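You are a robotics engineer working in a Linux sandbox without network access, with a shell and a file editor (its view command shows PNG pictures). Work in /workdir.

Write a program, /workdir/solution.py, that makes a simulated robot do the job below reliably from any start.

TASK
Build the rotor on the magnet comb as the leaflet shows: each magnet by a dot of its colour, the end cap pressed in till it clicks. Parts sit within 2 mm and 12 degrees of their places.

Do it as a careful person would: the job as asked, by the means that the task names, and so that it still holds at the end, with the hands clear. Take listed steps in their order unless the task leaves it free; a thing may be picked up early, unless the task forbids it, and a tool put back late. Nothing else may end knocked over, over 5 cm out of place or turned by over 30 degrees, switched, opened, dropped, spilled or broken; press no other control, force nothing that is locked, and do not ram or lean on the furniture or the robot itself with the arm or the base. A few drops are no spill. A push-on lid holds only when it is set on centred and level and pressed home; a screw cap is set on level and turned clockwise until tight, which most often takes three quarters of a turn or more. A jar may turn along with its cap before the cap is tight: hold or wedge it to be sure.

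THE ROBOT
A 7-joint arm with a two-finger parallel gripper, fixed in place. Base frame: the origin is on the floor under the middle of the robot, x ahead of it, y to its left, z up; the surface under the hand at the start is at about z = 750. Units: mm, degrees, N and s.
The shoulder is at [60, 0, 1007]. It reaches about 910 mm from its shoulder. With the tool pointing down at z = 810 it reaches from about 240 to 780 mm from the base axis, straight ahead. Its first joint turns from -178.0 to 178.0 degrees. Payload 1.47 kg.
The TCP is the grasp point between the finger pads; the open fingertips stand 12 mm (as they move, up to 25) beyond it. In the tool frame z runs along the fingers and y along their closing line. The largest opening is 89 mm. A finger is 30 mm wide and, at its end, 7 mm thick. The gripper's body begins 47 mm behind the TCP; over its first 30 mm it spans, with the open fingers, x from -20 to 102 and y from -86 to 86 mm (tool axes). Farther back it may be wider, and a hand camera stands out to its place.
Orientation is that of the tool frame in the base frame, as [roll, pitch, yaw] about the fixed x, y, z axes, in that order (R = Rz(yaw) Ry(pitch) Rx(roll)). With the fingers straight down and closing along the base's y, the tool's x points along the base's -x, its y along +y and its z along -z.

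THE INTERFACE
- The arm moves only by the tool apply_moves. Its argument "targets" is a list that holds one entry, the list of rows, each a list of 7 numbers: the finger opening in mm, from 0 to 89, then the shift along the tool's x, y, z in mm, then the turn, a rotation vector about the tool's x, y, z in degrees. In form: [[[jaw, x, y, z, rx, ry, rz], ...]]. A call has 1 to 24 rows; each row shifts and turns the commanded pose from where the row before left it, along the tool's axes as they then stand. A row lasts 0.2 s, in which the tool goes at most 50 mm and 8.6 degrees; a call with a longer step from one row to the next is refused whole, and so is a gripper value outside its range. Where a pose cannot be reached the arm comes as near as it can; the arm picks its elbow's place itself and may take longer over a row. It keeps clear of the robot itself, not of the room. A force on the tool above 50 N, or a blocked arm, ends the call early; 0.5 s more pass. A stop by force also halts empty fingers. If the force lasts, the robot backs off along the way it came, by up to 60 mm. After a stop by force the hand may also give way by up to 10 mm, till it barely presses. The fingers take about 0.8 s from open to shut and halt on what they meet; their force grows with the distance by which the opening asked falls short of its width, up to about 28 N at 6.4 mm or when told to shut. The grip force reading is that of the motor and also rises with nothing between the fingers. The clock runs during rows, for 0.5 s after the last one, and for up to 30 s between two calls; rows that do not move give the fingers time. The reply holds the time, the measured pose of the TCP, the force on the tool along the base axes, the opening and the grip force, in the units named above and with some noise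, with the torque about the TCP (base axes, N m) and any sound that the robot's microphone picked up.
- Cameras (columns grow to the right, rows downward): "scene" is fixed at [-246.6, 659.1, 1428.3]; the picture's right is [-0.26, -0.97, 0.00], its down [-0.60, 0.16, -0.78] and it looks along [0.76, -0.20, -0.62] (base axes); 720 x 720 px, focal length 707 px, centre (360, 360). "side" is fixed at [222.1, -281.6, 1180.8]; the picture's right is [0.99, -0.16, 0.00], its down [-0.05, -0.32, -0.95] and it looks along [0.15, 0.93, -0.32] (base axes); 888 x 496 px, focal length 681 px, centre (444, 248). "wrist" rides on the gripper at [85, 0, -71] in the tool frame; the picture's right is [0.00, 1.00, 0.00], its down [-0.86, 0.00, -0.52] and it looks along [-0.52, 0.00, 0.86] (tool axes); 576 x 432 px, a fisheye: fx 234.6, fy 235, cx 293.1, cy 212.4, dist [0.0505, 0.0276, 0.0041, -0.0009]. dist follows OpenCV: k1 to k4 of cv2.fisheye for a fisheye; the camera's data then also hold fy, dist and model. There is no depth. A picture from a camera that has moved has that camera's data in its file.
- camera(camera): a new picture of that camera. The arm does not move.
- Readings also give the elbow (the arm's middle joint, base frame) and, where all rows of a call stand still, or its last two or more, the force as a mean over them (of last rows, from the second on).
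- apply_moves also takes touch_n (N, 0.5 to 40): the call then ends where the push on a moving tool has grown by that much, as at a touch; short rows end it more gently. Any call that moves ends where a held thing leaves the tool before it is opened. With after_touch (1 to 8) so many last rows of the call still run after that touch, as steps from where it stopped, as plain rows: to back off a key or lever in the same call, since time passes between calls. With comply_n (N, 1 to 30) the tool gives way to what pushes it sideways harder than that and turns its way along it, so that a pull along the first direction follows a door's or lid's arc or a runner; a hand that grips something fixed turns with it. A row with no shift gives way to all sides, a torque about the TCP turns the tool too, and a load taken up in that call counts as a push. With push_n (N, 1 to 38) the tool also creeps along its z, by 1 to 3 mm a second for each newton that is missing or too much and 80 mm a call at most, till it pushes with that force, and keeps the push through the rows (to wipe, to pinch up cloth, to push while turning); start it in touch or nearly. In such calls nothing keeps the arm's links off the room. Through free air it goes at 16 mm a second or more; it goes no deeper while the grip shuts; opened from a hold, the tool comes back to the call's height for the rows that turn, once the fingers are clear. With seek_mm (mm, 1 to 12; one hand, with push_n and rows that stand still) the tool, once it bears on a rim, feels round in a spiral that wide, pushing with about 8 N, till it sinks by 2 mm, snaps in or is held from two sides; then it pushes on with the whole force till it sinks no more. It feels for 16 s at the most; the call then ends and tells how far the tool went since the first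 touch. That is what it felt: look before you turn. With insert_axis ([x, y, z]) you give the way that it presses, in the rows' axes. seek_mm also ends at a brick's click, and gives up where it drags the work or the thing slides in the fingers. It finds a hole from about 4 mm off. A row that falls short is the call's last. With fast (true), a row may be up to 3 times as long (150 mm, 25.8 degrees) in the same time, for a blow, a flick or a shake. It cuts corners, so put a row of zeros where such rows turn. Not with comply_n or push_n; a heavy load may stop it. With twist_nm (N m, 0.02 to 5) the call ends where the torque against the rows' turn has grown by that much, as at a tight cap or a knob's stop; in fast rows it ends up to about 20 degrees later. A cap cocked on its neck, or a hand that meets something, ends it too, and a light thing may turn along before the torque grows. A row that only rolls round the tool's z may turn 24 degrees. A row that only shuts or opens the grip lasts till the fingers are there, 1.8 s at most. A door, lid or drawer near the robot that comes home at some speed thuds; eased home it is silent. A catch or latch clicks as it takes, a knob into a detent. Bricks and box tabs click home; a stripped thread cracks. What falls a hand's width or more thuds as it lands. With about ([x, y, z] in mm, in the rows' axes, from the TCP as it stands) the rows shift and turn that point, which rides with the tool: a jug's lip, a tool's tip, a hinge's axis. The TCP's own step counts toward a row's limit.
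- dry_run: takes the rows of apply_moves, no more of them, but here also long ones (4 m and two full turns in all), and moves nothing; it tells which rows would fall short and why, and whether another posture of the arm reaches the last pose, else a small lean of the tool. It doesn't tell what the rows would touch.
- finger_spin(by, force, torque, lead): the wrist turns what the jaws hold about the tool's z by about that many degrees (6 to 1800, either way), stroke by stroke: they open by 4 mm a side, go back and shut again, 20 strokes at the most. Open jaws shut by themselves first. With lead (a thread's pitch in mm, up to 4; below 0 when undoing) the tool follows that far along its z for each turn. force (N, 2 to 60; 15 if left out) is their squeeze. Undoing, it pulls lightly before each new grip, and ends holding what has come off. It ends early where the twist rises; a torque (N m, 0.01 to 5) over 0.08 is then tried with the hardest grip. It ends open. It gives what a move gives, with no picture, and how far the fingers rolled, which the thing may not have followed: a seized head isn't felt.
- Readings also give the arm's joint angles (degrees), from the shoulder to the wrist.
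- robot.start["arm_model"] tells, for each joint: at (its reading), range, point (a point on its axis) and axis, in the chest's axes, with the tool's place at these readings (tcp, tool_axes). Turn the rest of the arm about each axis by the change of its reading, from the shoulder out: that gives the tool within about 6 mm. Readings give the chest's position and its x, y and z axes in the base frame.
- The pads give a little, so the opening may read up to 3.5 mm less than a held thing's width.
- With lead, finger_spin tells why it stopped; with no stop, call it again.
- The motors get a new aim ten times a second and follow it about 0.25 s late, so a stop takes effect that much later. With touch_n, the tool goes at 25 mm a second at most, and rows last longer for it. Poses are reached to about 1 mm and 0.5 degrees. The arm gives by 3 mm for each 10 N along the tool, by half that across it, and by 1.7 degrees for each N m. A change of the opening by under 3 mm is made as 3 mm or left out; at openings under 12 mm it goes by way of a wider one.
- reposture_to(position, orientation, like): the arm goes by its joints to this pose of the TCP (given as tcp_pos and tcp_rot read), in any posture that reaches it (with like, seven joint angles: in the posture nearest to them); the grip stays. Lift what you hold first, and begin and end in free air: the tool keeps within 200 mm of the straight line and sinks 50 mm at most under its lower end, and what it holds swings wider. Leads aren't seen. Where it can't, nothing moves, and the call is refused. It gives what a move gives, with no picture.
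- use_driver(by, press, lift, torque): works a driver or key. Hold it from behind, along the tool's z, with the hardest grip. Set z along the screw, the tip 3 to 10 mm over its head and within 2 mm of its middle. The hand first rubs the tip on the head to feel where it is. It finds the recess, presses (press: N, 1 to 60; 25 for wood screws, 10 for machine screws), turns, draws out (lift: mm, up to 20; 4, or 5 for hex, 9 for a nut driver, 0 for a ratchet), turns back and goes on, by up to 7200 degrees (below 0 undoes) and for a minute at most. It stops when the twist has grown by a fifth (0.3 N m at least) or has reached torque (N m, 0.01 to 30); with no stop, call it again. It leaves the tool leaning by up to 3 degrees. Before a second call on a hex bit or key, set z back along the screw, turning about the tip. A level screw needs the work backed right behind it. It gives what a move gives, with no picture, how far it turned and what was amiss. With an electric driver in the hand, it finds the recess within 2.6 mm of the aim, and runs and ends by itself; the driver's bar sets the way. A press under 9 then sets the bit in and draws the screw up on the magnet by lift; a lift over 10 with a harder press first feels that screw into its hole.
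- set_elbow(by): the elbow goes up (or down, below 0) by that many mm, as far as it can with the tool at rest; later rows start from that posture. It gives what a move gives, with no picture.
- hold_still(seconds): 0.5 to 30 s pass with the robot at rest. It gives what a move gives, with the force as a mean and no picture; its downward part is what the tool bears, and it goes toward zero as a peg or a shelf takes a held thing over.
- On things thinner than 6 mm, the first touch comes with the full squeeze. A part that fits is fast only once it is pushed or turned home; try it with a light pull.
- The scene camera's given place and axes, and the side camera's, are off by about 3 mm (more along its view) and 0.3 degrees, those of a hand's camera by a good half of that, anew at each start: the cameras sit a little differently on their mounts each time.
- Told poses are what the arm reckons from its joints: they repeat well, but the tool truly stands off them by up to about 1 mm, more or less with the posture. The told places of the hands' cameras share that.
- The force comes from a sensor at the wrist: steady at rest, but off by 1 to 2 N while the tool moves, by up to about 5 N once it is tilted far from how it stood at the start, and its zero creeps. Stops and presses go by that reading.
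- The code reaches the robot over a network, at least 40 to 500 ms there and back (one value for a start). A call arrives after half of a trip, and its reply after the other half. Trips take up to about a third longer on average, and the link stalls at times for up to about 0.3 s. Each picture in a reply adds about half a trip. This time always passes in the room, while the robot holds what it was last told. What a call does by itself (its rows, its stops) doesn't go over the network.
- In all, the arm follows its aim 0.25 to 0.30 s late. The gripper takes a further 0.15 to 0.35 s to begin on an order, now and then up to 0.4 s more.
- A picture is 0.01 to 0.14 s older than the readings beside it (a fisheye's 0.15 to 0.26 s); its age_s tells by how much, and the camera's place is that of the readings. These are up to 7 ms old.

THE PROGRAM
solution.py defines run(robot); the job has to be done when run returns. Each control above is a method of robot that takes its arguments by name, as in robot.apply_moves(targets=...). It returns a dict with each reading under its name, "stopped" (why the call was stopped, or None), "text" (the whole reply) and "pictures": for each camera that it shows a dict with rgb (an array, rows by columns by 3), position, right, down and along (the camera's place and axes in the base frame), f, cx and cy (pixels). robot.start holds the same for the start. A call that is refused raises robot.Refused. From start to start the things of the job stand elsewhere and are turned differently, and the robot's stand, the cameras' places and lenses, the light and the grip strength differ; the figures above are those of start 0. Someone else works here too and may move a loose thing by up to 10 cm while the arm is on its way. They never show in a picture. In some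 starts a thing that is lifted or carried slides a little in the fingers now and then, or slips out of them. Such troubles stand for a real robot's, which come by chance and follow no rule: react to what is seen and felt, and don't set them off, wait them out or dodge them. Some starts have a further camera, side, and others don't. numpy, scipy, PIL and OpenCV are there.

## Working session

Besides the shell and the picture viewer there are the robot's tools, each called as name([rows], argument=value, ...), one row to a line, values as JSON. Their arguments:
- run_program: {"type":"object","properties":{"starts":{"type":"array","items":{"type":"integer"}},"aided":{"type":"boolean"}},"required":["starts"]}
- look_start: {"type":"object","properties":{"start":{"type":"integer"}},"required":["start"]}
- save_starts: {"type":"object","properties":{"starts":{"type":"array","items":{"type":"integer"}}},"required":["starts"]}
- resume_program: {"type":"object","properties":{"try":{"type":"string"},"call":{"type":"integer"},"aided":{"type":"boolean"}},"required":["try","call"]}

Start 0 reads:
time_s: 0.0
tcp_pos: [455.1, 208.1, 1013.4]
tcp_rot: [-180.0, 0.1, 180.0]
wrist_force: [0.0, 0.0, 0.0]
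wrist_torque: [0.0, 0.0, 0.0]
opening: 88.7
gripper_force: 0.1
joint angles: [32.2, -6.0, -4.2, 115.9, -0.5, 70.0, -151.8]
elbow: [80.1, 8.1, 1303.9]
chest position: [-0.0, 0.1, 1006.9]
chest axes: [[1.0, 0.0004, 0.0], [-0.0004, 1.0, 0.0], [0.0, 0.0, 1.0]]
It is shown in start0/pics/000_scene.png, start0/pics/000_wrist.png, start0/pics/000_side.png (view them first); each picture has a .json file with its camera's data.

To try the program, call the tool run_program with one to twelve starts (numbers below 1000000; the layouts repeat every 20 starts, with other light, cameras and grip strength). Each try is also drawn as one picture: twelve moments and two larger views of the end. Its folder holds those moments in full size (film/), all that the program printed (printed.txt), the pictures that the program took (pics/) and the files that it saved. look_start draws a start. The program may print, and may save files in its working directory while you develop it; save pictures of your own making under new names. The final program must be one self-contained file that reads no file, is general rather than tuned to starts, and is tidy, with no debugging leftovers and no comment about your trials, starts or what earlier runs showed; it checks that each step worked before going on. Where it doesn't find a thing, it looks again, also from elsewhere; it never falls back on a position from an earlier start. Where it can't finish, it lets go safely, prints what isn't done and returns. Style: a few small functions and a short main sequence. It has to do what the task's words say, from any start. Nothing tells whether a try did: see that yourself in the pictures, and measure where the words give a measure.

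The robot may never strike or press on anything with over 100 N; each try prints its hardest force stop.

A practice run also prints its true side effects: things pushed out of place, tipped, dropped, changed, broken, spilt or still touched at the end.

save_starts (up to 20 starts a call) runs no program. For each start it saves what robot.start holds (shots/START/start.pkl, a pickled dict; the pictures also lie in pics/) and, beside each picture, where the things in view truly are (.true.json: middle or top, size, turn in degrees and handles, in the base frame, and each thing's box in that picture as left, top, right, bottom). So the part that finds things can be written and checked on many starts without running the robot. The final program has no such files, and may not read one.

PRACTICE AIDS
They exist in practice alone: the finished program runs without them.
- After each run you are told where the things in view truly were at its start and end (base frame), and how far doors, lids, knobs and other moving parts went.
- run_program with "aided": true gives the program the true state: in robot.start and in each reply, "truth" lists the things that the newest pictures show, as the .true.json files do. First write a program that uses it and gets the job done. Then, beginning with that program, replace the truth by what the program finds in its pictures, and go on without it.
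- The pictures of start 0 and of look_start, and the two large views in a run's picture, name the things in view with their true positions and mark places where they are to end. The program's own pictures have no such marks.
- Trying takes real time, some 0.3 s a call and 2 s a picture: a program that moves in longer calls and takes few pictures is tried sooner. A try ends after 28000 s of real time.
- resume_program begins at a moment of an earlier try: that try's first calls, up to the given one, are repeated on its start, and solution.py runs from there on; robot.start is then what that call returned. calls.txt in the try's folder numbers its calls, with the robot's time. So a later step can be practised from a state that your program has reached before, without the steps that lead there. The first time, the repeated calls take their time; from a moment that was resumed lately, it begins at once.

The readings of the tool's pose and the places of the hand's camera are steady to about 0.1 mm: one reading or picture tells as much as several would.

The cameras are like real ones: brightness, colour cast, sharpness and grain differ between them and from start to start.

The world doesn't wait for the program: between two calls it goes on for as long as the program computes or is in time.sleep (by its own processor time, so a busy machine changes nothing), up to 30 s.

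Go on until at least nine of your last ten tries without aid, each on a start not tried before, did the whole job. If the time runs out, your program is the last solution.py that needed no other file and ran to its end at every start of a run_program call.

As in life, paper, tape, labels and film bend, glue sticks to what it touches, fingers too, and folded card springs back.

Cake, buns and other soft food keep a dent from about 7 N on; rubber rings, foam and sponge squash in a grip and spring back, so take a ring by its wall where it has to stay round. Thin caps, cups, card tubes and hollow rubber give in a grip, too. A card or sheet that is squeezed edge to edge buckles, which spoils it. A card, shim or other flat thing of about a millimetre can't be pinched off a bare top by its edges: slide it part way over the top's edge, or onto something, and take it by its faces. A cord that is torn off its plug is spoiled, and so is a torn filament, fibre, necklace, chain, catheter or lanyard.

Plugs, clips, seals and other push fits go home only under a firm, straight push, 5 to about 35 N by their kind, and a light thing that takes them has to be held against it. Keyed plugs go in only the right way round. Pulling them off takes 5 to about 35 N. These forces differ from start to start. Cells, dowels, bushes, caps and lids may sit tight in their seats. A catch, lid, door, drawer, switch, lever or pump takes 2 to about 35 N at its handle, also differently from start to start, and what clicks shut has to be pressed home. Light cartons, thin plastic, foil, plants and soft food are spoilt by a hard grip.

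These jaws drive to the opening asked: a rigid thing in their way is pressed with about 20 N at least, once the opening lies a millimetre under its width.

```bash
cd /workdir; ls -laR . | head -50; cat start0/pics/*.json; nproc; free -g; python3 -c "import cv2,scipy,numpy,sys;print(cv2.__version__,scipy.__version__,numpy.__version__,sys.version)"
```

```text
.:
total 16
drwxr-xr-x  4 agent agent 4096 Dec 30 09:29 .
drwxr-xr-x 22 root  root  4096 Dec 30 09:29 ..
drwxr-xr-x  2 agent agent 4096 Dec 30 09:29 pics
drwxr-xr-x  3 agent agent 4096 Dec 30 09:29 start0

./pics:
total 8
drwxr-xr-x 2 agent agent 4096 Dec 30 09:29 .
drwxr-xr-x 4 agent agent 4096 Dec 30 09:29 ..

./start0:
total 12
drwxr-xr-x 3 agent agent 4096 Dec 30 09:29 .
drwxr-xr-x 4 agent agent 4096 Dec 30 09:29 ..
drwxr-xr-x 2 agent agent 4096 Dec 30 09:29 pics

./start0/pics:
total 1912
drwxr-xr-x 2 agent agent   4096 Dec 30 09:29 .
drwxr-xr-x 3 agent agent   4096 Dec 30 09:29 ..
-rw-r--r-- 1 agent agent    197 Jan  1  1970 000_scene.json
-rw-r--r-- 1 agent agent 814835 Jan  1  1970 000_scene.png
-rw-r--r-- 1 agent agent    197 Jan  1  1970 000_side.json
-rw-r--r-- 1 agent agent 766604 Jan  1  1970 000_side.png
-rw-r--r-- 1 agent agent    269 Jan  1  1970 000_wrist.json
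-rw-r--r-- 1 agent agent 348930 Jan  1  1970 000_wrist.png
{"position": [-246.6, 659.1, 1428.3], "right": [-0.261, -0.9653, 0.0], "down": [-0.6001, 0.1622, -0.7833], "along": [0.7562, -0.2045, -0.6216], "f": 707.1, "cx": 360.0, "cy": 360.0, "age_s": 0.094}{"position": [222.1, -281.6, 1180.8], "right": [0.9876, -0.1568, 0.0], "down": [-0.0507, -0.3189, -0.9464], "along": [0.1484, 0.9347, -0.3229], "f": 681.4, "cx": 444.0, "cy": 248.0, "age_s": 0.092}{"position": [369.9, 208.3, 1083.2], "right": [0.0006, 1.0, 0.0006], "down": [0.8557, -0.0008, 0.5175], "along": [0.5175, 0.0002, -0.8557], "f": 234.6, "cx": 293.1, "cy": 212.4, "fy": 235.0, "dist": [0.0505, 0.0276, 0.0041, -0.0009], "model": "fisheye", "age_s": 0.246}2
               total        used        free      shared  buff/cache   available
Mem:               3           0           3           0           0           3
Swap:              0           0           0
4.12.0 1.16.1 2.3.5 3.13.15 (main, Aug  5 2026, 12:25:43) [GCC 15.3.0]
```

View /workdir/start0/pics/000_scene.png

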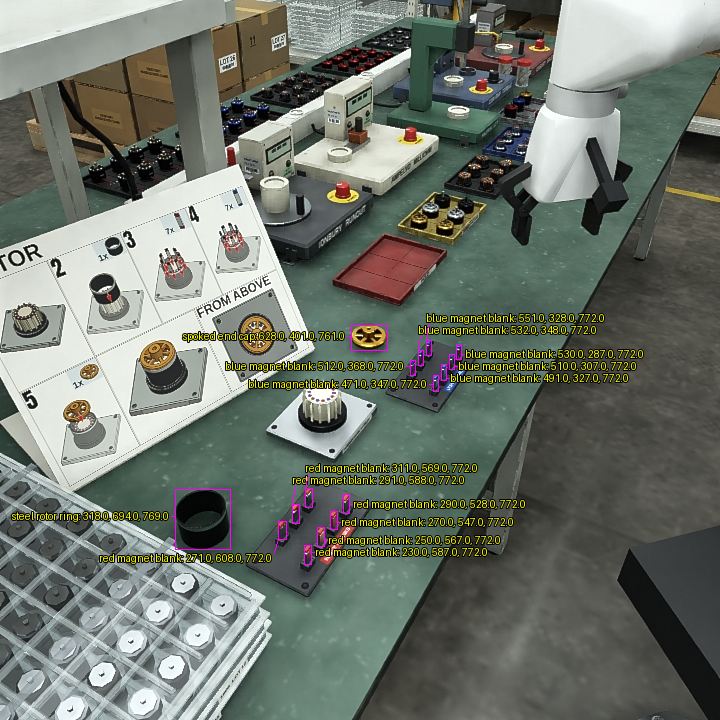

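View /workdir/start0/pics/000_wrist.png

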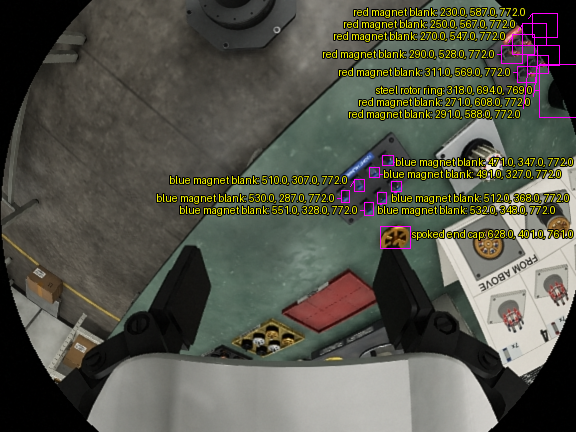

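View /workdir/start0/pics/000_side.png

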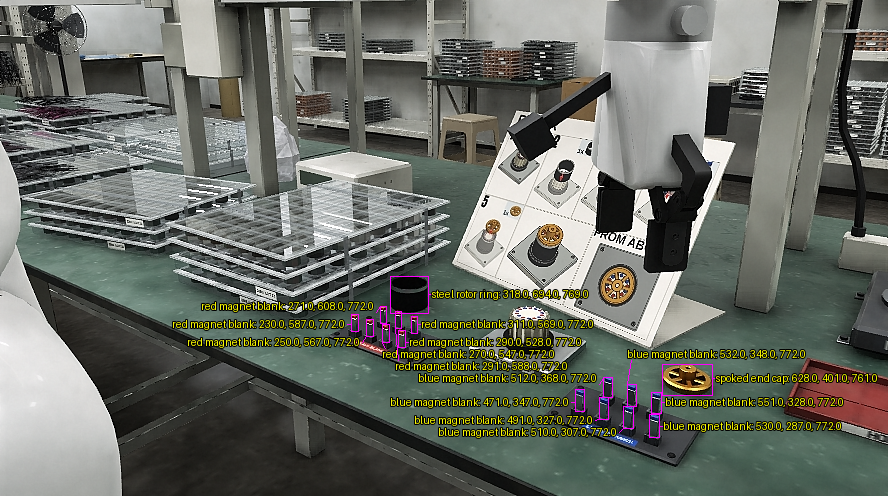

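save_starts(starts=[0,1,2,3,4,5,6,7,8,9,10,11,12,13,14,15,16,17,18,19])

```text
shots/0: start.pkl, pics/000_scene.true.json, pics/000_wrist.true.json, pics/000_side.true.json
shots/1: start.pkl, pics/000_scene.true.json, pics/000_wrist.true.json, pics/000_side.true.json
shots/2: start.pkl, pics/000_scene.true.json, pics/000_wrist.true.json, pics/000_side.true.json
shots/3: start.pkl, pics/000_scene.true.json, pics/000_wrist.true.json, pics/000_side.true.json
shots/4: start.pkl, pics/000_scene.true.json, pics/000_wrist.true.json, pics/000_side.true.json
shots/5: start.pkl, pics/000_scene.true.json, pics/000_wrist.true.json, pics/000_side.true.json
shots/6: start.pkl, pics/000_scene.true.json, pics/000_wrist.true.json, pics/000_side.true.json
shots/7: start.pkl, pics/000_scene.true.json, pics/000_wrist.true.json, pics/000_side.true.json
shots/8: start.pkl, pics/000_scene.true.json, pics/000_wrist.true.json, pics/000_side.true.json
shots/9: start.pkl, pics/000_scene.true.json, pics/000_wrist.true.json, pics/000_side.true.json
shots/10: start.pkl, pics/000_scene.true.json, pics/000_wrist.true.json, pics/000_side.true.json
shots/11: start.pkl, pics/000_scene.true.json, pics/000_wrist.true.json, pics/000_side.true.json
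shots/12: start.pkl, pics/000_scene.true.json, pics/000_wrist.true.json, pics/000_side.true.json
shots/13: start.pkl, pics/000_scene.true.json, pics/000_wrist.true.json, pics/000_side.true.json
shots/14: start.pkl, pics/000_scene.true.json, pics/000_wrist.true.json, pics/000_side.true.json
shots/15: start.pkl, pics/000_scene.true.json, pics/000_wrist.true.json, pics/000_side.true.json
shots/16: start.pkl, pics/000_scene.true.json, pics/000_wrist.true.json, pics/000_side.true.json
shots/17: start.pkl, pics/000_scene.true.json, pics/000_wrist.true.json, pics/000_side.true.json
shots/18: start.pkl, pics/000_scene.true.json, pics/000_wrist.true.json, pics/000_side.true.json
shots/19: start.pkl, pics/000_scene.true.json, pics/000_wrist.true.json, pics/000_side.true.json
```

```bash
cd /workdir; ls shots/0 shots/0/pics; cat shots/0/pics/000_scene.true.json; echo; python3 -c "
import pickle
s=pickle.load(open('shots/0/start.pkl','rb'))
for k,v in s.items():
    if k=='pictures':
        for c,p in v.items(): print(c,{a:(b.shape if a=='rgb' else b) for a,b in p.items()})
    else: print(k,':',v)
"
```

```text
shots/0:
pics
start.pkl

shots/0/pics:
000_scene.json
000_scene.png
000_scene.true.json
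000_side.json
000_side.png
000_side.true.json
000_wrist.json
000_wrist.png
000_wrist.true.json
{"time_s": 0.0, "things": [{"name": "steel rotor ring", "centre": [318.0, 694.0, 769.0], "size": [58.0, 58.0, 38.0], "yaw": -74.0, "tilt": 0, "foot_top_z": [750.0, 788.0], "box": [175, 489, 230, 549]}, {"name": "red magnet blank", "centre": [230.0, 587.0, 772.0], "size": [8.0, 4.0, 32.0], "yaw": -45.0, "tilt": 0, "foot_top_z": [756.0, 788.0], "box": [304, 545, 311, 564]}, {"name": "red magnet blank", "centre": [250.0, 567.0, 772.0], "size": [8.0, 4.0, 32.0], "yaw": -45.0, "tilt": 0, "foot_top_z": [756.0, 788.0], "box": [317, 527, 324, 546]}, {"name": "red magnet blank", "centre": [270.0, 547.0, 772.0], "size": [8.0, 4.0, 32.0], "yaw": -45.0, "tilt": 0, "foot_top_z": [756.0, 788.0], "box": [330, 511, 337, 529]}, {"name": "red magnet blank", "centre": [290.0, 528.0, 772.0], "size": [8.0, 4.0, 32.0], "yaw": -45.0, "tilt": 0, "foot_top_z": [756.0, 788.0], "box": [343, 494, 349, 513]}, {"name": "red magnet blank", "centre": [271.0, 608.0, 772.0], "size": [8.0, 4.0, 32.0], "yaw": -45.0, "tilt": 0, "foot_top_z": [756.0, 788.0], "box": [278, 521, 286, 539]}, {"name": "red magnet blank", "centre": [291.0, 588.0, 772.0], "size": [8.0, 4.0, 32.0], "yaw": -45.0, "tilt": 0, "foot_top_z": [756.0, 788.0], "box": [292, 504, 299, 523]}, {"name": "red magnet blank", "centre": [311.0, 569.0, 772.0], "size": [8.0, 4.0, 32.0], "yaw": -45.0, "tilt": 0, "foot_top_z": [756.0, 788.0], "box": [305, 488, 312, 507]}, {"name": "blue magnet blank", "centre": [471.0, 347.0, 772.0], "size": [8.0, 4.0, 32.0], "yaw": -45.0, "tilt": 0, "foot_top_z": [756.0, 788.0], "box": [433, 375, 438, 391]}, {"name": "blue magnet blank", "centre": [491.0, 327.0, 772.0], "size": [8.0, 4.0, 32.0], "yaw": -45.0, "tilt": 0, "foot_top_z":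 [756.0, 788.0], "box": [441, 364, 446, 380]}, {"name": "blue magnet blank", "centre": [510.0, 307.0, 772.0], "size": [8.0, 4.0, 32.0], "yaw": -45.0, "tilt": 0, "foot_top_z": [756.0, 788.0], "box": [449, 354, 454, 369]}, {"name": "blue magnet blank", "centre": [530.0, 287.0, 772.0], "size": [8.0, 4.0, 32.0], "yaw": -45.0, "tilt": 0, "foot_top_z": [756.0, 788.0], "box": [456, 344, 461, 359]}, {"name": "blue magnet blank", "centre": [512.0, 368.0, 772.0], "size": [8.0, 4.0, 32.0], "yaw": -45.0, "tilt": 0, "foot_top_z": [756.0, 788.0], "box": [410, 360, 415, 375]}, {"name": "blue magnet blank", "centre": [532.0, 348.0, 772.0], "size": [8.0, 4.0, 32.0], "yaw": -45.0, "tilt": 0, "foot_top_z": [756.0, 788.0], "box": [418, 350, 423, 365]}, {"name": "blue magnet blank", "centre": [551.0, 328.0, 772.0], "size": [8.0, 4.0, 32.0], "yaw": -45.0, "tilt": 0, "foot_top_z": [756.0, 788.0], "box": [426, 340, 431, 355]}, {"name": "spoked end cap", "centre": [628.0, 401.0, 761.0], "size": [58.0, 58.0, 23.0], "yaw": 132.0, "tilt": 0, "foot_top_z": [750.0, 773.0], "box": [351, 325, 387, 350]}]}
stopped : None
text : time_s: 0.0
tcp_pos: [455.1, 208.1, 1013.4]
tcp_rot: [-180.0, 0.1, 180.0]
wrist_force: [0.0, 0.0, 0.0]
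wrist_torque: [0.0, 0.0, 0.0]
opening: 88.7
gripper_force: 0.1
joint angles: [32.2, -6.0, -4.2, 115.9, -0.5, 70.0, -151.8]
elbow: [80.1, 8.1, 1303.9]
chest position: [-0.0, 0.1, 1006.9]
chest axes: [[1.0, 0.0004, 0.0], [-0.0004, 1.0, 0.0], [0.0, 0.0, 1.0]]
time_s : 0.0
tcp_pos : [455.1, 208.1, 1013.4]
tcp_rot : [-180.0, 0.1, 180.0]
wrist_force : [0.0, 0.0, 0.0]
wrist_torque : [0.0, 0.0, 0.0]
opening : 88.7
gripper_force : 0.1
joint angles : [32.2, -6.0, -4.2, 115.9, -0.5, 70.0, -151.8]
elbow : [80.1, 8.1, 1303.9]
chest position : [-0.0, 0.1, 1006.9]
chest axes : [[1.0, 0.0004, 0.0], [-0.0004, 1.0, 0.0], [0.0, 0.0, 1.0]]
scene {'position': array([-246.6,  659.1, 1428.3]), 'right': array([-0.261 , -0.9653,  0.    ]), 'down': array([-0.6001,  0.1622, -0.7833]), 'along': array([ 0.7562, -0.2045, -0.6216]), 'f': 707.1, 'cx': 360.0, 'cy': 360.0, 'age_s': 0.094, 'rgb': (720, 720, 3)}
wrist {'position': array([ 369.9,  208.3, 1083.2]), 'right': array([6.e-04, 1.e+00, 6.e-04]), 'down': array([ 8.557e-01, -8.000e-04,  5.175e-01]), 'along': array([ 5.175e-01,  2.000e-04, -8.557e-01]), 'f': 234.6, 'cx': 293.1, 'cy': 212.4, 'fy': 235.0, 'dist': array([ 0.0505,  0.0276,  0.0041, -0.0009]), 'model': 'fisheye', 'age_s': 0.246, 'rgb': (432, 576, 3)}
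side {'position': array([ 222.1, -281.6, 1180.8]), 'right': array([ 0.9876, -0.1568,  0.    ]), 'down': array([-0.0507, -0.3189, -0.9464]), 'along': array([ 0.1484,  0.9347, -0.3229]), 'f': 681.4, 'cx': 444.0, 'cy': 248.0, 'age_s': 0.092, 'rgb': (496, 888, 3)}
arm_model : {'at': [32.2, -5.98, -4.22, 115.87, -0.53, 70.04, -151.84], 'range': [[-175.0, 175.0], [-116.0, 118.0], [-175.0, 175.0], [-3.0, 181.0], [-175.0, 175.0], [-95.0, 178.0], [-175.0, 175.0]], 'point': [[60.0, 0.0, 0.0], [60.0, 0.0, 0.0], [34.2, -16.3, 291.4], [80.3, 8.2, 296.9], [387.8, 172.1, 253.1], [387.8, 172.1, 253.1], [454.9, 207.9, 156.2]], 'axis': [[0.0, 0.0, 1.0], [-0.5329, 0.8462, 0.0], [-0.0882, -0.0555, 0.9946], [-0.4695, 0.8829, 0.0077], [0.829, 0.4438, -0.3404], [-0.4723, 0.8814, -0.001], [0.0014, -0.0004, -1.0]], 'slides': [False, False, False, False, False, False, False], 'tcp': [455.1, 207.9, 6.4], 'tool_axes': [[-1.0, -0.0004, -0.0014], [-0.0004, 1.0, -0.0004], [0.0014, -0.0004, -1.0]]}
```

```bash
cd /workdir; mkdir -p v; python3 -c "
from PIL import Image
for k in range(5):
    im=Image.new('RGB',(1440,1440))
    for i in range(4):
        im.paste(Image.open(f'shots/{k*4+i}/pics/000_scene.png'),((i%2)*720,(i//2)*720))
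    im.save(f'v/scene{k}.png')
"
```

```text
(no output)
```

View /workdir/v/scene0.png

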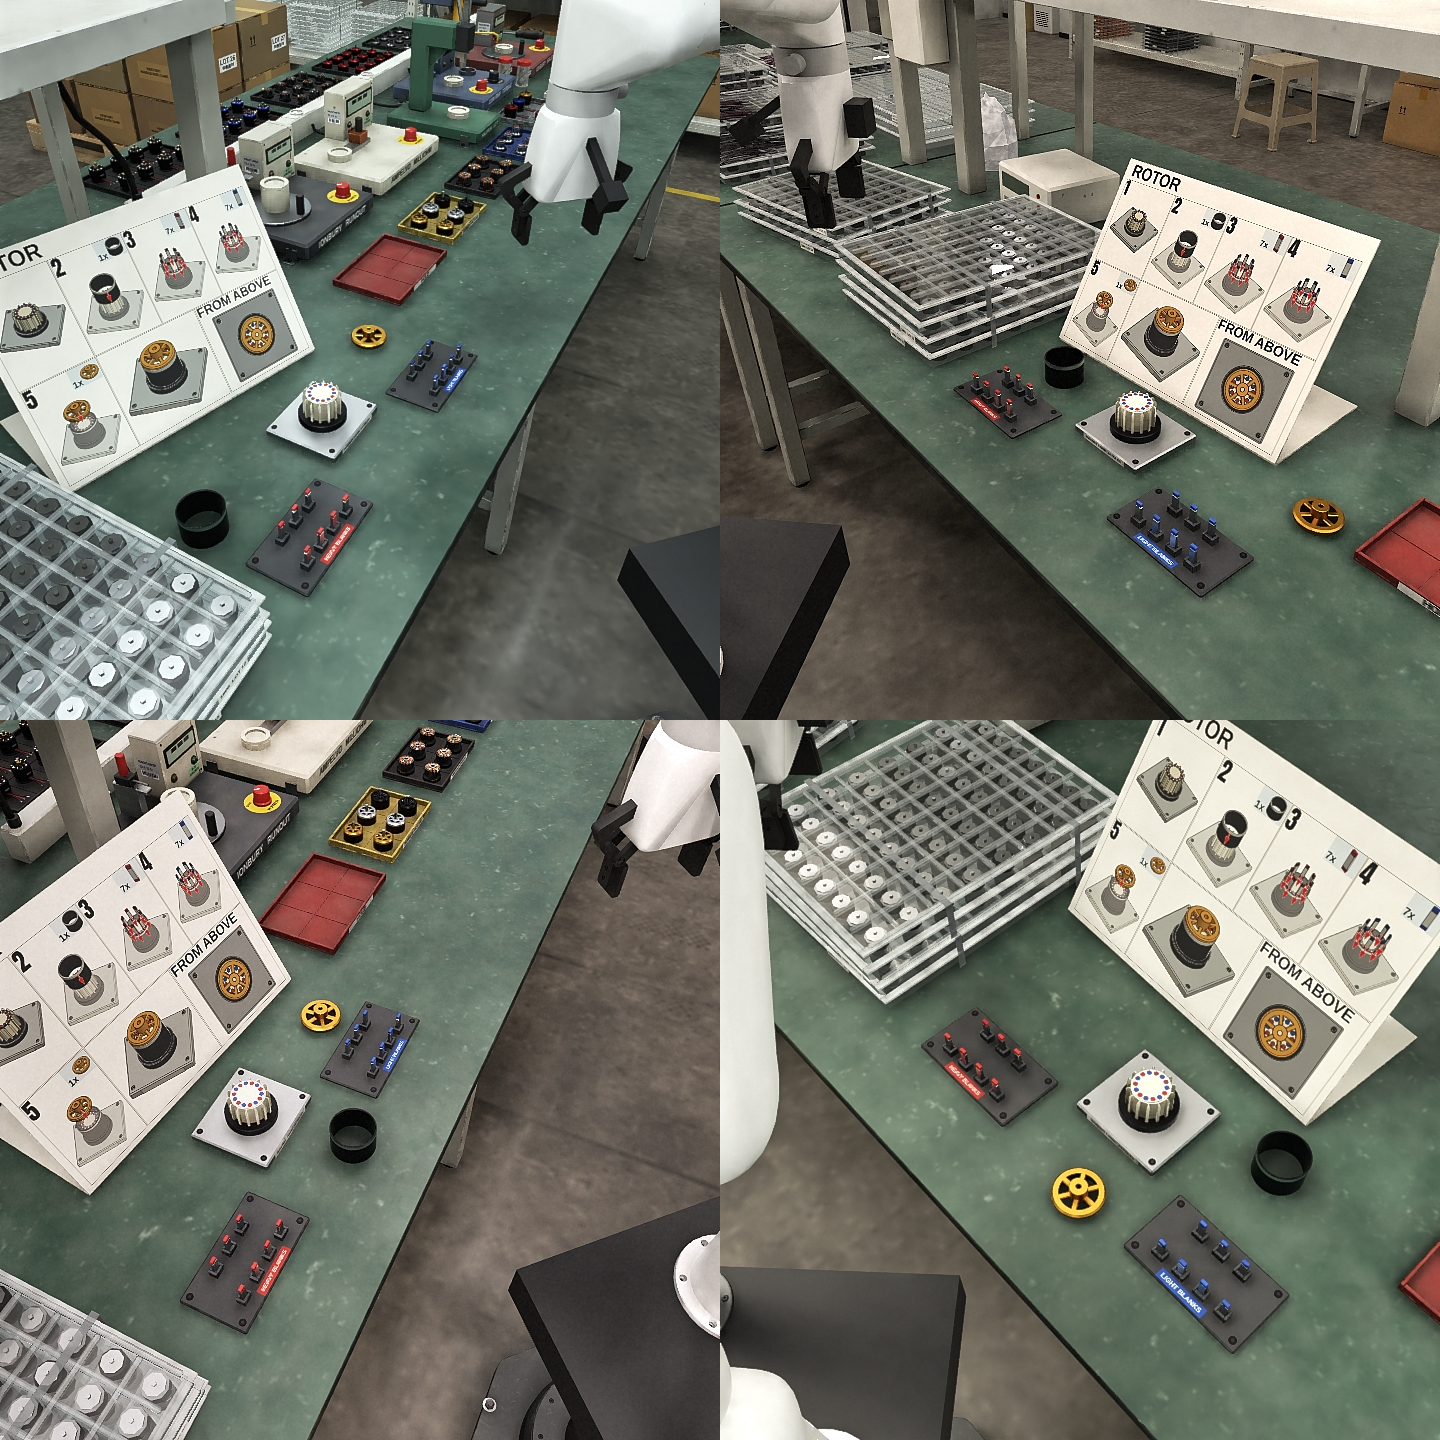

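View /workdir/v/scene1.png

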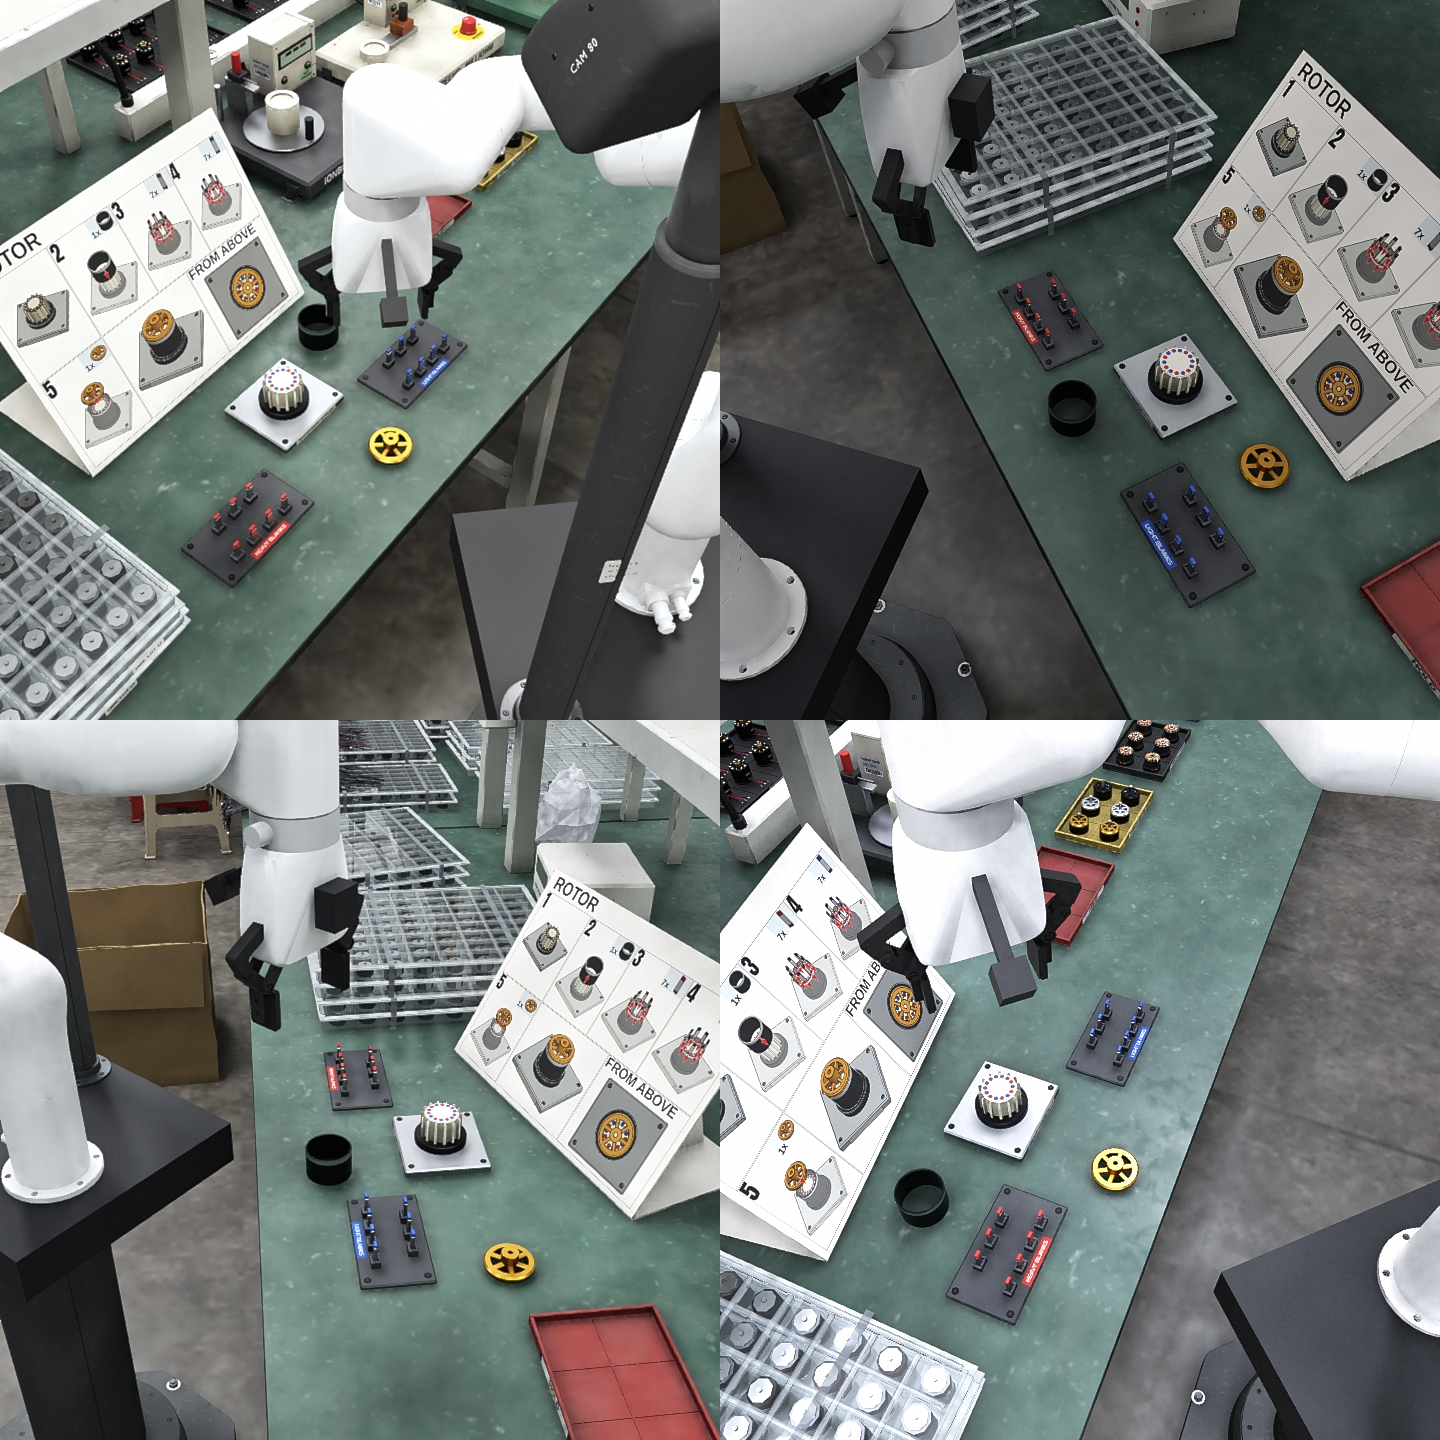

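```bash
cd /workdir; python3 -c "
import json,pickle,numpy as np
for s in range(20):
    th={}
    for c in ['scene','wrist','side']:
        try: t=json.load(open(f'shots/{s}/pics/000_{c}.true.json'))
        except: continue
        for x in t['things']: th[(x['name'],tuple(x['centre']))]=x
    st=pickle.load(open(f'shots/{s}/start.pkl','rb'))
    print(s,st['tcp_pos'],st['tcp_rot'],list(st['pictures']),st['pictures']['scene']['position'],st['chest position'])
    names=sorted(set(k[0] for k in th))
    for n in names:
        L=[v for k,v in th.items() if k[0]==n]
        c=np.mean([v['centre'] for v in L],0)
        print('    ',n,len(L),c.round(),'r=%d'%np.hypot(c[0]-60,c[1]),L[0]['size'],sorted(set(v['yaw'] for v in L)),L[0]['foot_top_z'])
"
```

```text
0 [455.1, 208.1, 1013.4] [-180.0, 0.1, 180.0] ['scene', 'wrist', 'side'] [-246.6  659.1 1428.3] [-0.0, 0.1, 1006.9]
     blue magnet blank 7 [514. 330. 772.] r=561 [8.0, 4.0, 32.0] [-45.0] [756.0, 788.0]
     red magnet blank 7 [273. 571. 772.] r=609 [8.0, 4.0, 32.0] [-45.0] [756.0, 788.0]
     spoked end cap 1 [628. 401. 761.] r=695 [58.0, 58.0, 23.0] [132.0] [750.0, 773.0]
     steel rotor ring 1 [318. 694. 769.] r=740 [58.0, 58.0, 38.0] [-74.0] [750.0, 788.0]
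1 [129.5, 429.0, 1055.6] [179.9, 0.1, -179.8] ['scene', 'wrist', 'side'] [ 504.9 -409.9 1384.6] [0.2, -0.0, 1007.0]
     blue magnet blank 7 [549. 224. 772.] r=538 [8.0, 4.0, 32.0] [-45.0] [756.0, 788.0]
     red magnet blank 7 [309. 465. 772.] r=526 [8.0, 4.0, 32.0] [-45.0] [756.0, 788.0]
     spoked end cap 1 [712. 274. 761.] r=707 [58.0, 58.0, 23.0] [65.0] [750.0, 773.0]
     steel rotor ring 1 [385. 539. 769.] r=629 [58.0, 58.0, 38.0] [-108.0] [750.0, 788.0]
2 [400.9, -0.2, 1067.7] [-179.8, 0.0, -180.0] ['scene', 'wrist', 'side'] [ -94.6  499.1 1564.7] [0.0, 0.0, 1007.1]
     blue magnet blank 7 [514. 260. 772.] r=522 [8.0, 4.0, 32.0] [-45.0] [756.0, 788.0]
     red magnet blank 7 [273. 500. 772.] r=543 [8.0, 4.0, 32.0] [-45.0] [756.0, 788.0]
     spoked end cap 1 [591. 310. 761.] r=614 [58.0, 58.0, 23.0] [-70.0] [750.0, 773.0]
     steel rotor ring 1 [380. 336. 769.] r=464 [58.0, 58.0, 38.0] [-87.0] [750.0, 788.0]
3 [23.1, 508.0, 1093.0] [-180.0, 0.0, -179.9] ['scene', 'wrist', 'side'] [ 292.7  -97.  1591.8] [0.1, -0.1, 1006.9]
     blue magnet blank 7 [408. 224. 772.] r=413 [8.0, 4.0, 32.0] [-45.0] [756.0, 788.0]
     red magnet blank 7 [167. 465. 772.] r=476 [8.0, 4.0, 32.0] [-45.0] [756.0, 788.0]
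     spoked end cap 1 [280. 305. 761.] r=376 [58.0, 58.0, 23.0] [-162.0] [750.0, 773.0]
     steel rotor ring 1 [493. 342. 769.] r=551 [58.0, 58.0, 38.0] [25.0] [750.0, 788.0]
4 [261.1, 298.6, 1016.3] [-180.0, 0.0, -179.9] ['scene', 'wrist', 'side'] [-498.3  416.7 1773.1] [-0.0, -0.1, 1007.0]
     blue magnet blank 7 [408. 224. 772.] r=413 [8.0, 4.0, 32.0] [-45.0] [756.0, 788.0]
     red magnet blank 7 [167. 465. 772.] r=476 [8.0, 4.0, 32.0] [-45.0] [756.0, 788.0]
     spoked end cap 1 [266. 279. 761.] r=346 [58.0, 58.0, 23.0] [85.0] [750.0, 773.0]
     steel rotor ring 1 [479. 353. 769.] r=547 [58.0, 58.0, 38.0] [-4.0] [750.0, 788.0]
5 [199.4, 320.0, 1092.7] [179.9, -0.1, 179.9] ['scene', 'wrist', 'side'] [ 470.1 -135.9 1567.5] [0.1, -0.0, 1007.1]
     blue magnet blank 7 [478. 224. 772.] r=474 [8.0, 4.0, 32.0] [-45.0] [756.0, 788.0]
     red magnet blank 7 [238. 465. 772.] r=497 [8.0, 4.0, 32.0] [-45.0] [756.0, 788.0]
     spoked end cap 1 [550. 330. 761.] r=590 [58.0, 58.0, 23.0] [21.0] [750.0, 773.0]
     steel rotor ring 1 [315. 332. 769.] r=418 [58.0, 58.0, 38.0] [-6.0] [750.0, 788.0]
6 [438.9, 67.8, 1097.5] [-180.0, 0.0, 180.0] ['scene', 'wrist', 'side'] [ 980.8 -523.8 1532.4] [-0.0, 0.1, 1007.0]
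     blue magnet blank 7 [479. 154. 772.] r=445 [8.0, 4.0, 32.0] [-45.0] [756.0, 788.0]
     red magnet blank 7 [238. 394. 772.] r=432 [8.0, 4.0, 32.0] [-45.0] [756.0, 788.0]
     spoked end cap 1 [611. 205. 761.] r=587 [58.0, 58.0, 23.0] [9.0] [750.0, 773.0]
     steel rotor ring 1 [343. 211. 769.] r=353 [58.0, 58.0, 38.0] [121.0] [750.0, 788.0]
7 [359.6, 395.0, 1109.6] [-180.0, 0.0, 179.9] ['scene', 'wrist', 'side'] [ -66.   485.  1550.4] [0.1, -0.0, 1007.2]
     blue magnet blank 7 [514. 189. 772.] r=491 [8.0, 4.0, 32.0] [-45.0] [756.0, 788.0]
     red magnet blank 7 [274. 429. 772.] r=479 [8.0, 4.0, 32.0] [-45.0] [756.0, 788.0]
     spoked end cap 1 [323. 277. 761.] r=381 [58.0, 58.0, 23.0] [77.0] [750.0, 773.0]
     steel rotor ring 1 [370. 504. 769.] r=591 [58.0, 58.0, 38.0] [128.0] [750.0, 788.0]
8 [276.1, 425.3, 1032.1] [-180.0, 0.0, -179.8] ['scene', 'wrist', 'side'] [ 300.4 -464.5 1840. ] [-0.0, -0.1, 1007.1]
     blue magnet blank 7 [620. 154. 772.] r=580 [8.0, 4.0, 32.0] [-45.0] [756.0, 788.0]
     red magnet blank 7 [379. 394. 772.] r=507 [8.0, 4.0, 32.0] [-45.0] [756.0, 788.0]
     spoked end cap 1 [751. 182. 761.] r=714 [58.0, 58.0, 23.0] [110.0] [750.0, 773.0]
     steel rotor ring 1 [483. 198. 769.] r=467 [58.0, 58.0, 38.0] [21.0] [750.0, 788.0]
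9 [385.8, 70.0, 1093.8] [-180.0, 0.0, 179.9] ['scene', 'wrist', 'side'] [ -50.3  397.7 1560.7] [-0.2, 0.1, 1007.0]
     blue magnet blank 7 [549. 154. 772.] r=512 [8.0, 4.0, 32.0] [-45.0] [756.0, 788.0]
     red magnet blank 7 [309. 394. 772.] r=465 [8.0, 4.0, 32.0] [-45.0] [756.0, 788.0]
     spoked end cap 1 [624. 244. 761.] r=614 [58.0, 58.0, 23.0] [117.0] [750.0, 773.0]
     steel rotor ring 1 [403. 243. 769.] r=420 [58.0, 58.0, 38.0] [-71.0] [750.0, 788.0]
10 [388.8, 63.1, 1109.1] [-180.0, 0.0, -179.9] ['scene', 'wrist', 'side'] [-149.   580.6 1400.3] [0.2, 0.0, 1007.1]
     blue magnet blank 7 [549. 154. 772.] r=512 [8.0, 4.0, 32.0] [-45.0] [756.0, 788.0]
     red magnet blank 7 [309. 394. 772.] r=465 [8.0, 4.0, 32.0] [-45.0] [756.0, 788.0]
     spoked end cap 1 [412. 260. 761.] r=437 [58.0, 58.0, 23.0] [99.0] [750.0, 773.0]
     steel rotor ring 1 [379. 505. 769.] r=597 [58.0, 58.0, 38.0] [-140.0] [750.0, 788.0]
11 [251.2, 389.1, 1021.7] [180.0, 0.0, 180.0] ['scene', 'wrist', 'side'] [ 633.5 -149.4 1566.2] [-0.0, -0.0, 1007.0]
     blue magnet blank 7 [655. 189. 772.] r=624 [8.0, 4.0, 32.0] [-45.0] [756.0, 788.0]
     red magnet blank 7 [415. 429. 772.] r=556 [8.0, 4.0, 32.0] [-45.0] [756.0, 788.0]
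     spoked end cap 1 [712. 303. 761.] r=718 [58.0, 58.0, 23.0] [-180.0] [750.0, 773.0]
     steel rotor ring 1 [558. 484. 769.] r=694 [58.0, 58.0, 38.0] [-161.0] [750.0, 788.0]
12 [220.1, 429.6, 1100.5] [180.0, 0.0, -179.9] ['scene', 'wrist', 'side'] [ 552.  -185.5 1528.9] [-0.1, -0.1, 1007.1]
     blue magnet blank 7 [585. 260. 772.] r=585 [8.0, 4.0, 32.0] [-45.0] [756.0, 788.0]
     red magnet blank 7 [344. 500. 772.] r=575 [8.0, 4.0, 32.0] [-45.0] [756.0, 788.0]
     spoked end cap 1 [645. 351. 761.] r=682 [58.0, 58.0, 23.0] [86.0] [750.0, 773.0]
     steel rotor ring 1 [398. 333. 769.] r=474 [58.0, 58.0, 38.0] [16.0] [750.0, 788.0]
13 [373.6, 117.8, 1115.7] [-180.0, 0.0, 180.0] ['scene', 'wrist', 'side'] [ 158.3 -707.2 1538.9] [0.2, 0.0, 1007.0]
     blue magnet blank 7 [ 397. -330.  772.] r=471 [8.0, 4.0, 32.0] [-90.0] [756.0, 788.0]
     red magnet blank 7 [397.  10. 772.] r=337 [8.0, 4.0, 32.0] [-90.0] [756.0, 788.0]
     spoked end cap 1 [ 524. -382.  761.] r=601 [58.0, 58.0, 23.0] [-24.0] [750.0, 773.0]
     steel rotor ring 1 [ 348. -160.  769.] r=329 [58.0, 58.0, 38.0] [-163.0] [750.0, 788.0]
14 [451.2, 55.5, 1095.5] [180.0, 0.0, -179.9] ['scene', 'wrist', 'side'] [ 735.3  -77.8 1596. ] [-0.2, -0.1, 1007.1]
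     blue magnet blank 7 [620. 224. 772.] r=603 [8.0, 4.0, 32.0] [-45.0] [756.0, 788.0]
     red magnet blank 7 [379. 465. 772.] r=563 [8.0, 4.0, 32.0] [-45.0] [756.0, 788.0]
     spoked end cap 1 [723. 267. 761.] r=714 [58.0, 58.0, 23.0] [48.0] [750.0, 773.0]
     steel rotor ring 1 [462. 531. 769.] r=666 [58.0, 58.0, 38.0] [-42.0] [750.0, 788.0]
15 [335.0, 314.6, 1008.2] [180.0, 0.0, -179.9] ['scene', 'wrist', 'side'] [ 443.6 -245.8 1519.2] [0.1, -0.1, 1007.0]
     blue magnet blank 7 [479. 154. 772.] r=445 [8.0, 4.0, 32.0] [-45.0] [756.0, 788.0]
     red magnet blank 7 [238. 394. 772.] r=432 [8.0, 4.0, 32.0] [-45.0] [756.0, 788.0]
     spoked end cap 1 [283. 248. 761.] r=333 [58.0, 58.0, 23.0] [-160.0] [750.0, 773.0]
     steel rotor ring 1 [371. 458. 769.] r=553 [58.0, 58.0, 38.0] [120.0] [750.0, 788.0]
16 [471.4, 250.4, 1016.8] [-180.0, 0.0, -180.0] ['scene', 'wrist', 'side'] [ 160.1  637.4 1409.3] [0.1, 0.1, 1007.1]
     blue magnet blank 7 [ 397. -180.  772.] r=381 [8.0, 4.0, 32.0] [-90.0] [756.0, 788.0]
     red magnet blank 7 [397. 160. 772.] r=372 [8.0, 4.0, 32.0] [-90.0] [756.0, 788.0]
     spoked end cap 1 [ 514. -180.  761.] r=488 [58.0, 58.0, 23.0] [-29.0] [750.0, 773.0]
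     steel rotor ring 1 [361. -51. 769.] r=305 [58.0, 58.0, 38.0] [122.0] [750.0, 788.0]
17 [418.2, 197.4, 1041.1] [-179.9, 0.0, 180.0] ['scene', 'wrist', 'side'] [-370.5  376.3 1328.4] [0.1, 0.1, 1007.0]
     blue magnet blank 7 [478. 295. 772.] r=511 [8.0, 4.0, 32.0] [-45.0] [756.0, 788.0]
     red magnet blank 7 [238. 535. 772.] r=564 [8.0, 4.0, 32.0] [-45.0] [756.0, 788.0]
     spoked end cap 1 [345. 440. 761.] r=524 [58.0, 58.0, 23.0] [-172.0] [750.0, 773.0]
     steel rotor ring 1 [302. 613. 769.] r=659 [58.0, 58.0, 38.0] [-132.0] [750.0, 788.0]
18 [462.8, -239.8, 1022.7] [-180.0, 0.0, -180.0] ['scene', 'wrist', 'side'] [-287.2  674.3 1726.7] [0.1, -0.0, 1007.2]
     blue magnet blank 7 [ 397. -130.  772.] r=361 [8.0, 4.0, 32.0] [-90.0] [756.0, 788.0]
     red magnet blank 7 [397. 210. 772.] r=396 [8.0, 4.0, 32.0] [-90.0] [756.0, 788.0]
     spoked end cap 1 [ 521. -108.  761.] r=473 [58.0, 58.0, 23.0] [-77.0] [750.0, 773.0]
     steel rotor ring 1 [305. 278. 769.] r=370 [58.0, 58.0, 38.0] [-21.0] [750.0, 788.0]
19 [62.1, 402.9, 1081.0] [-180.0, 0.0, 180.0] ['scene', 'wrist', 'side'] [ 313.3 -131.8 1584.1] [-0.0, 0.0, 1006.8]
     blue magnet blank 7 [549. 224. 772.] r=538 [8.0, 4.0, 32.0] [-45.0] [756.0, 788.0]
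     red magnet blank 7 [309. 465. 772.] r=526 [8.0, 4.0, 32.0] [-45.0] [756.0, 788.0]
     spoked end cap 1 [598. 338. 761.] r=635 [58.0, 58.0, 23.0] [-106.0] [750.0, 773.0]
     steel rotor ring 1 [392. 272. 769.] r=429 [58.0, 58.0, 38.0] [-60.0] [750.0, 788.0]
```

```bash
cd /workdir; python3 -c "
from PIL import Image
a=Image.open('shots/3/pics/000_scene.png').crop((330,0,720,420)).resize((1365,1470),Image.LANCZOS); a.save('v/a.png')
im=Image.new('RGB',(1440,1440))
for i in range(9):
    im.paste(Image.open(f'shots/{[8,9,10,11,13,14,16,17,18][i]}/pics/000_scene.png').resize((480,480),Image.LANCZOS),((i%3)*480,(i//3)*480))
im.save('v/b.png')
"
```

```text
(no output)
```

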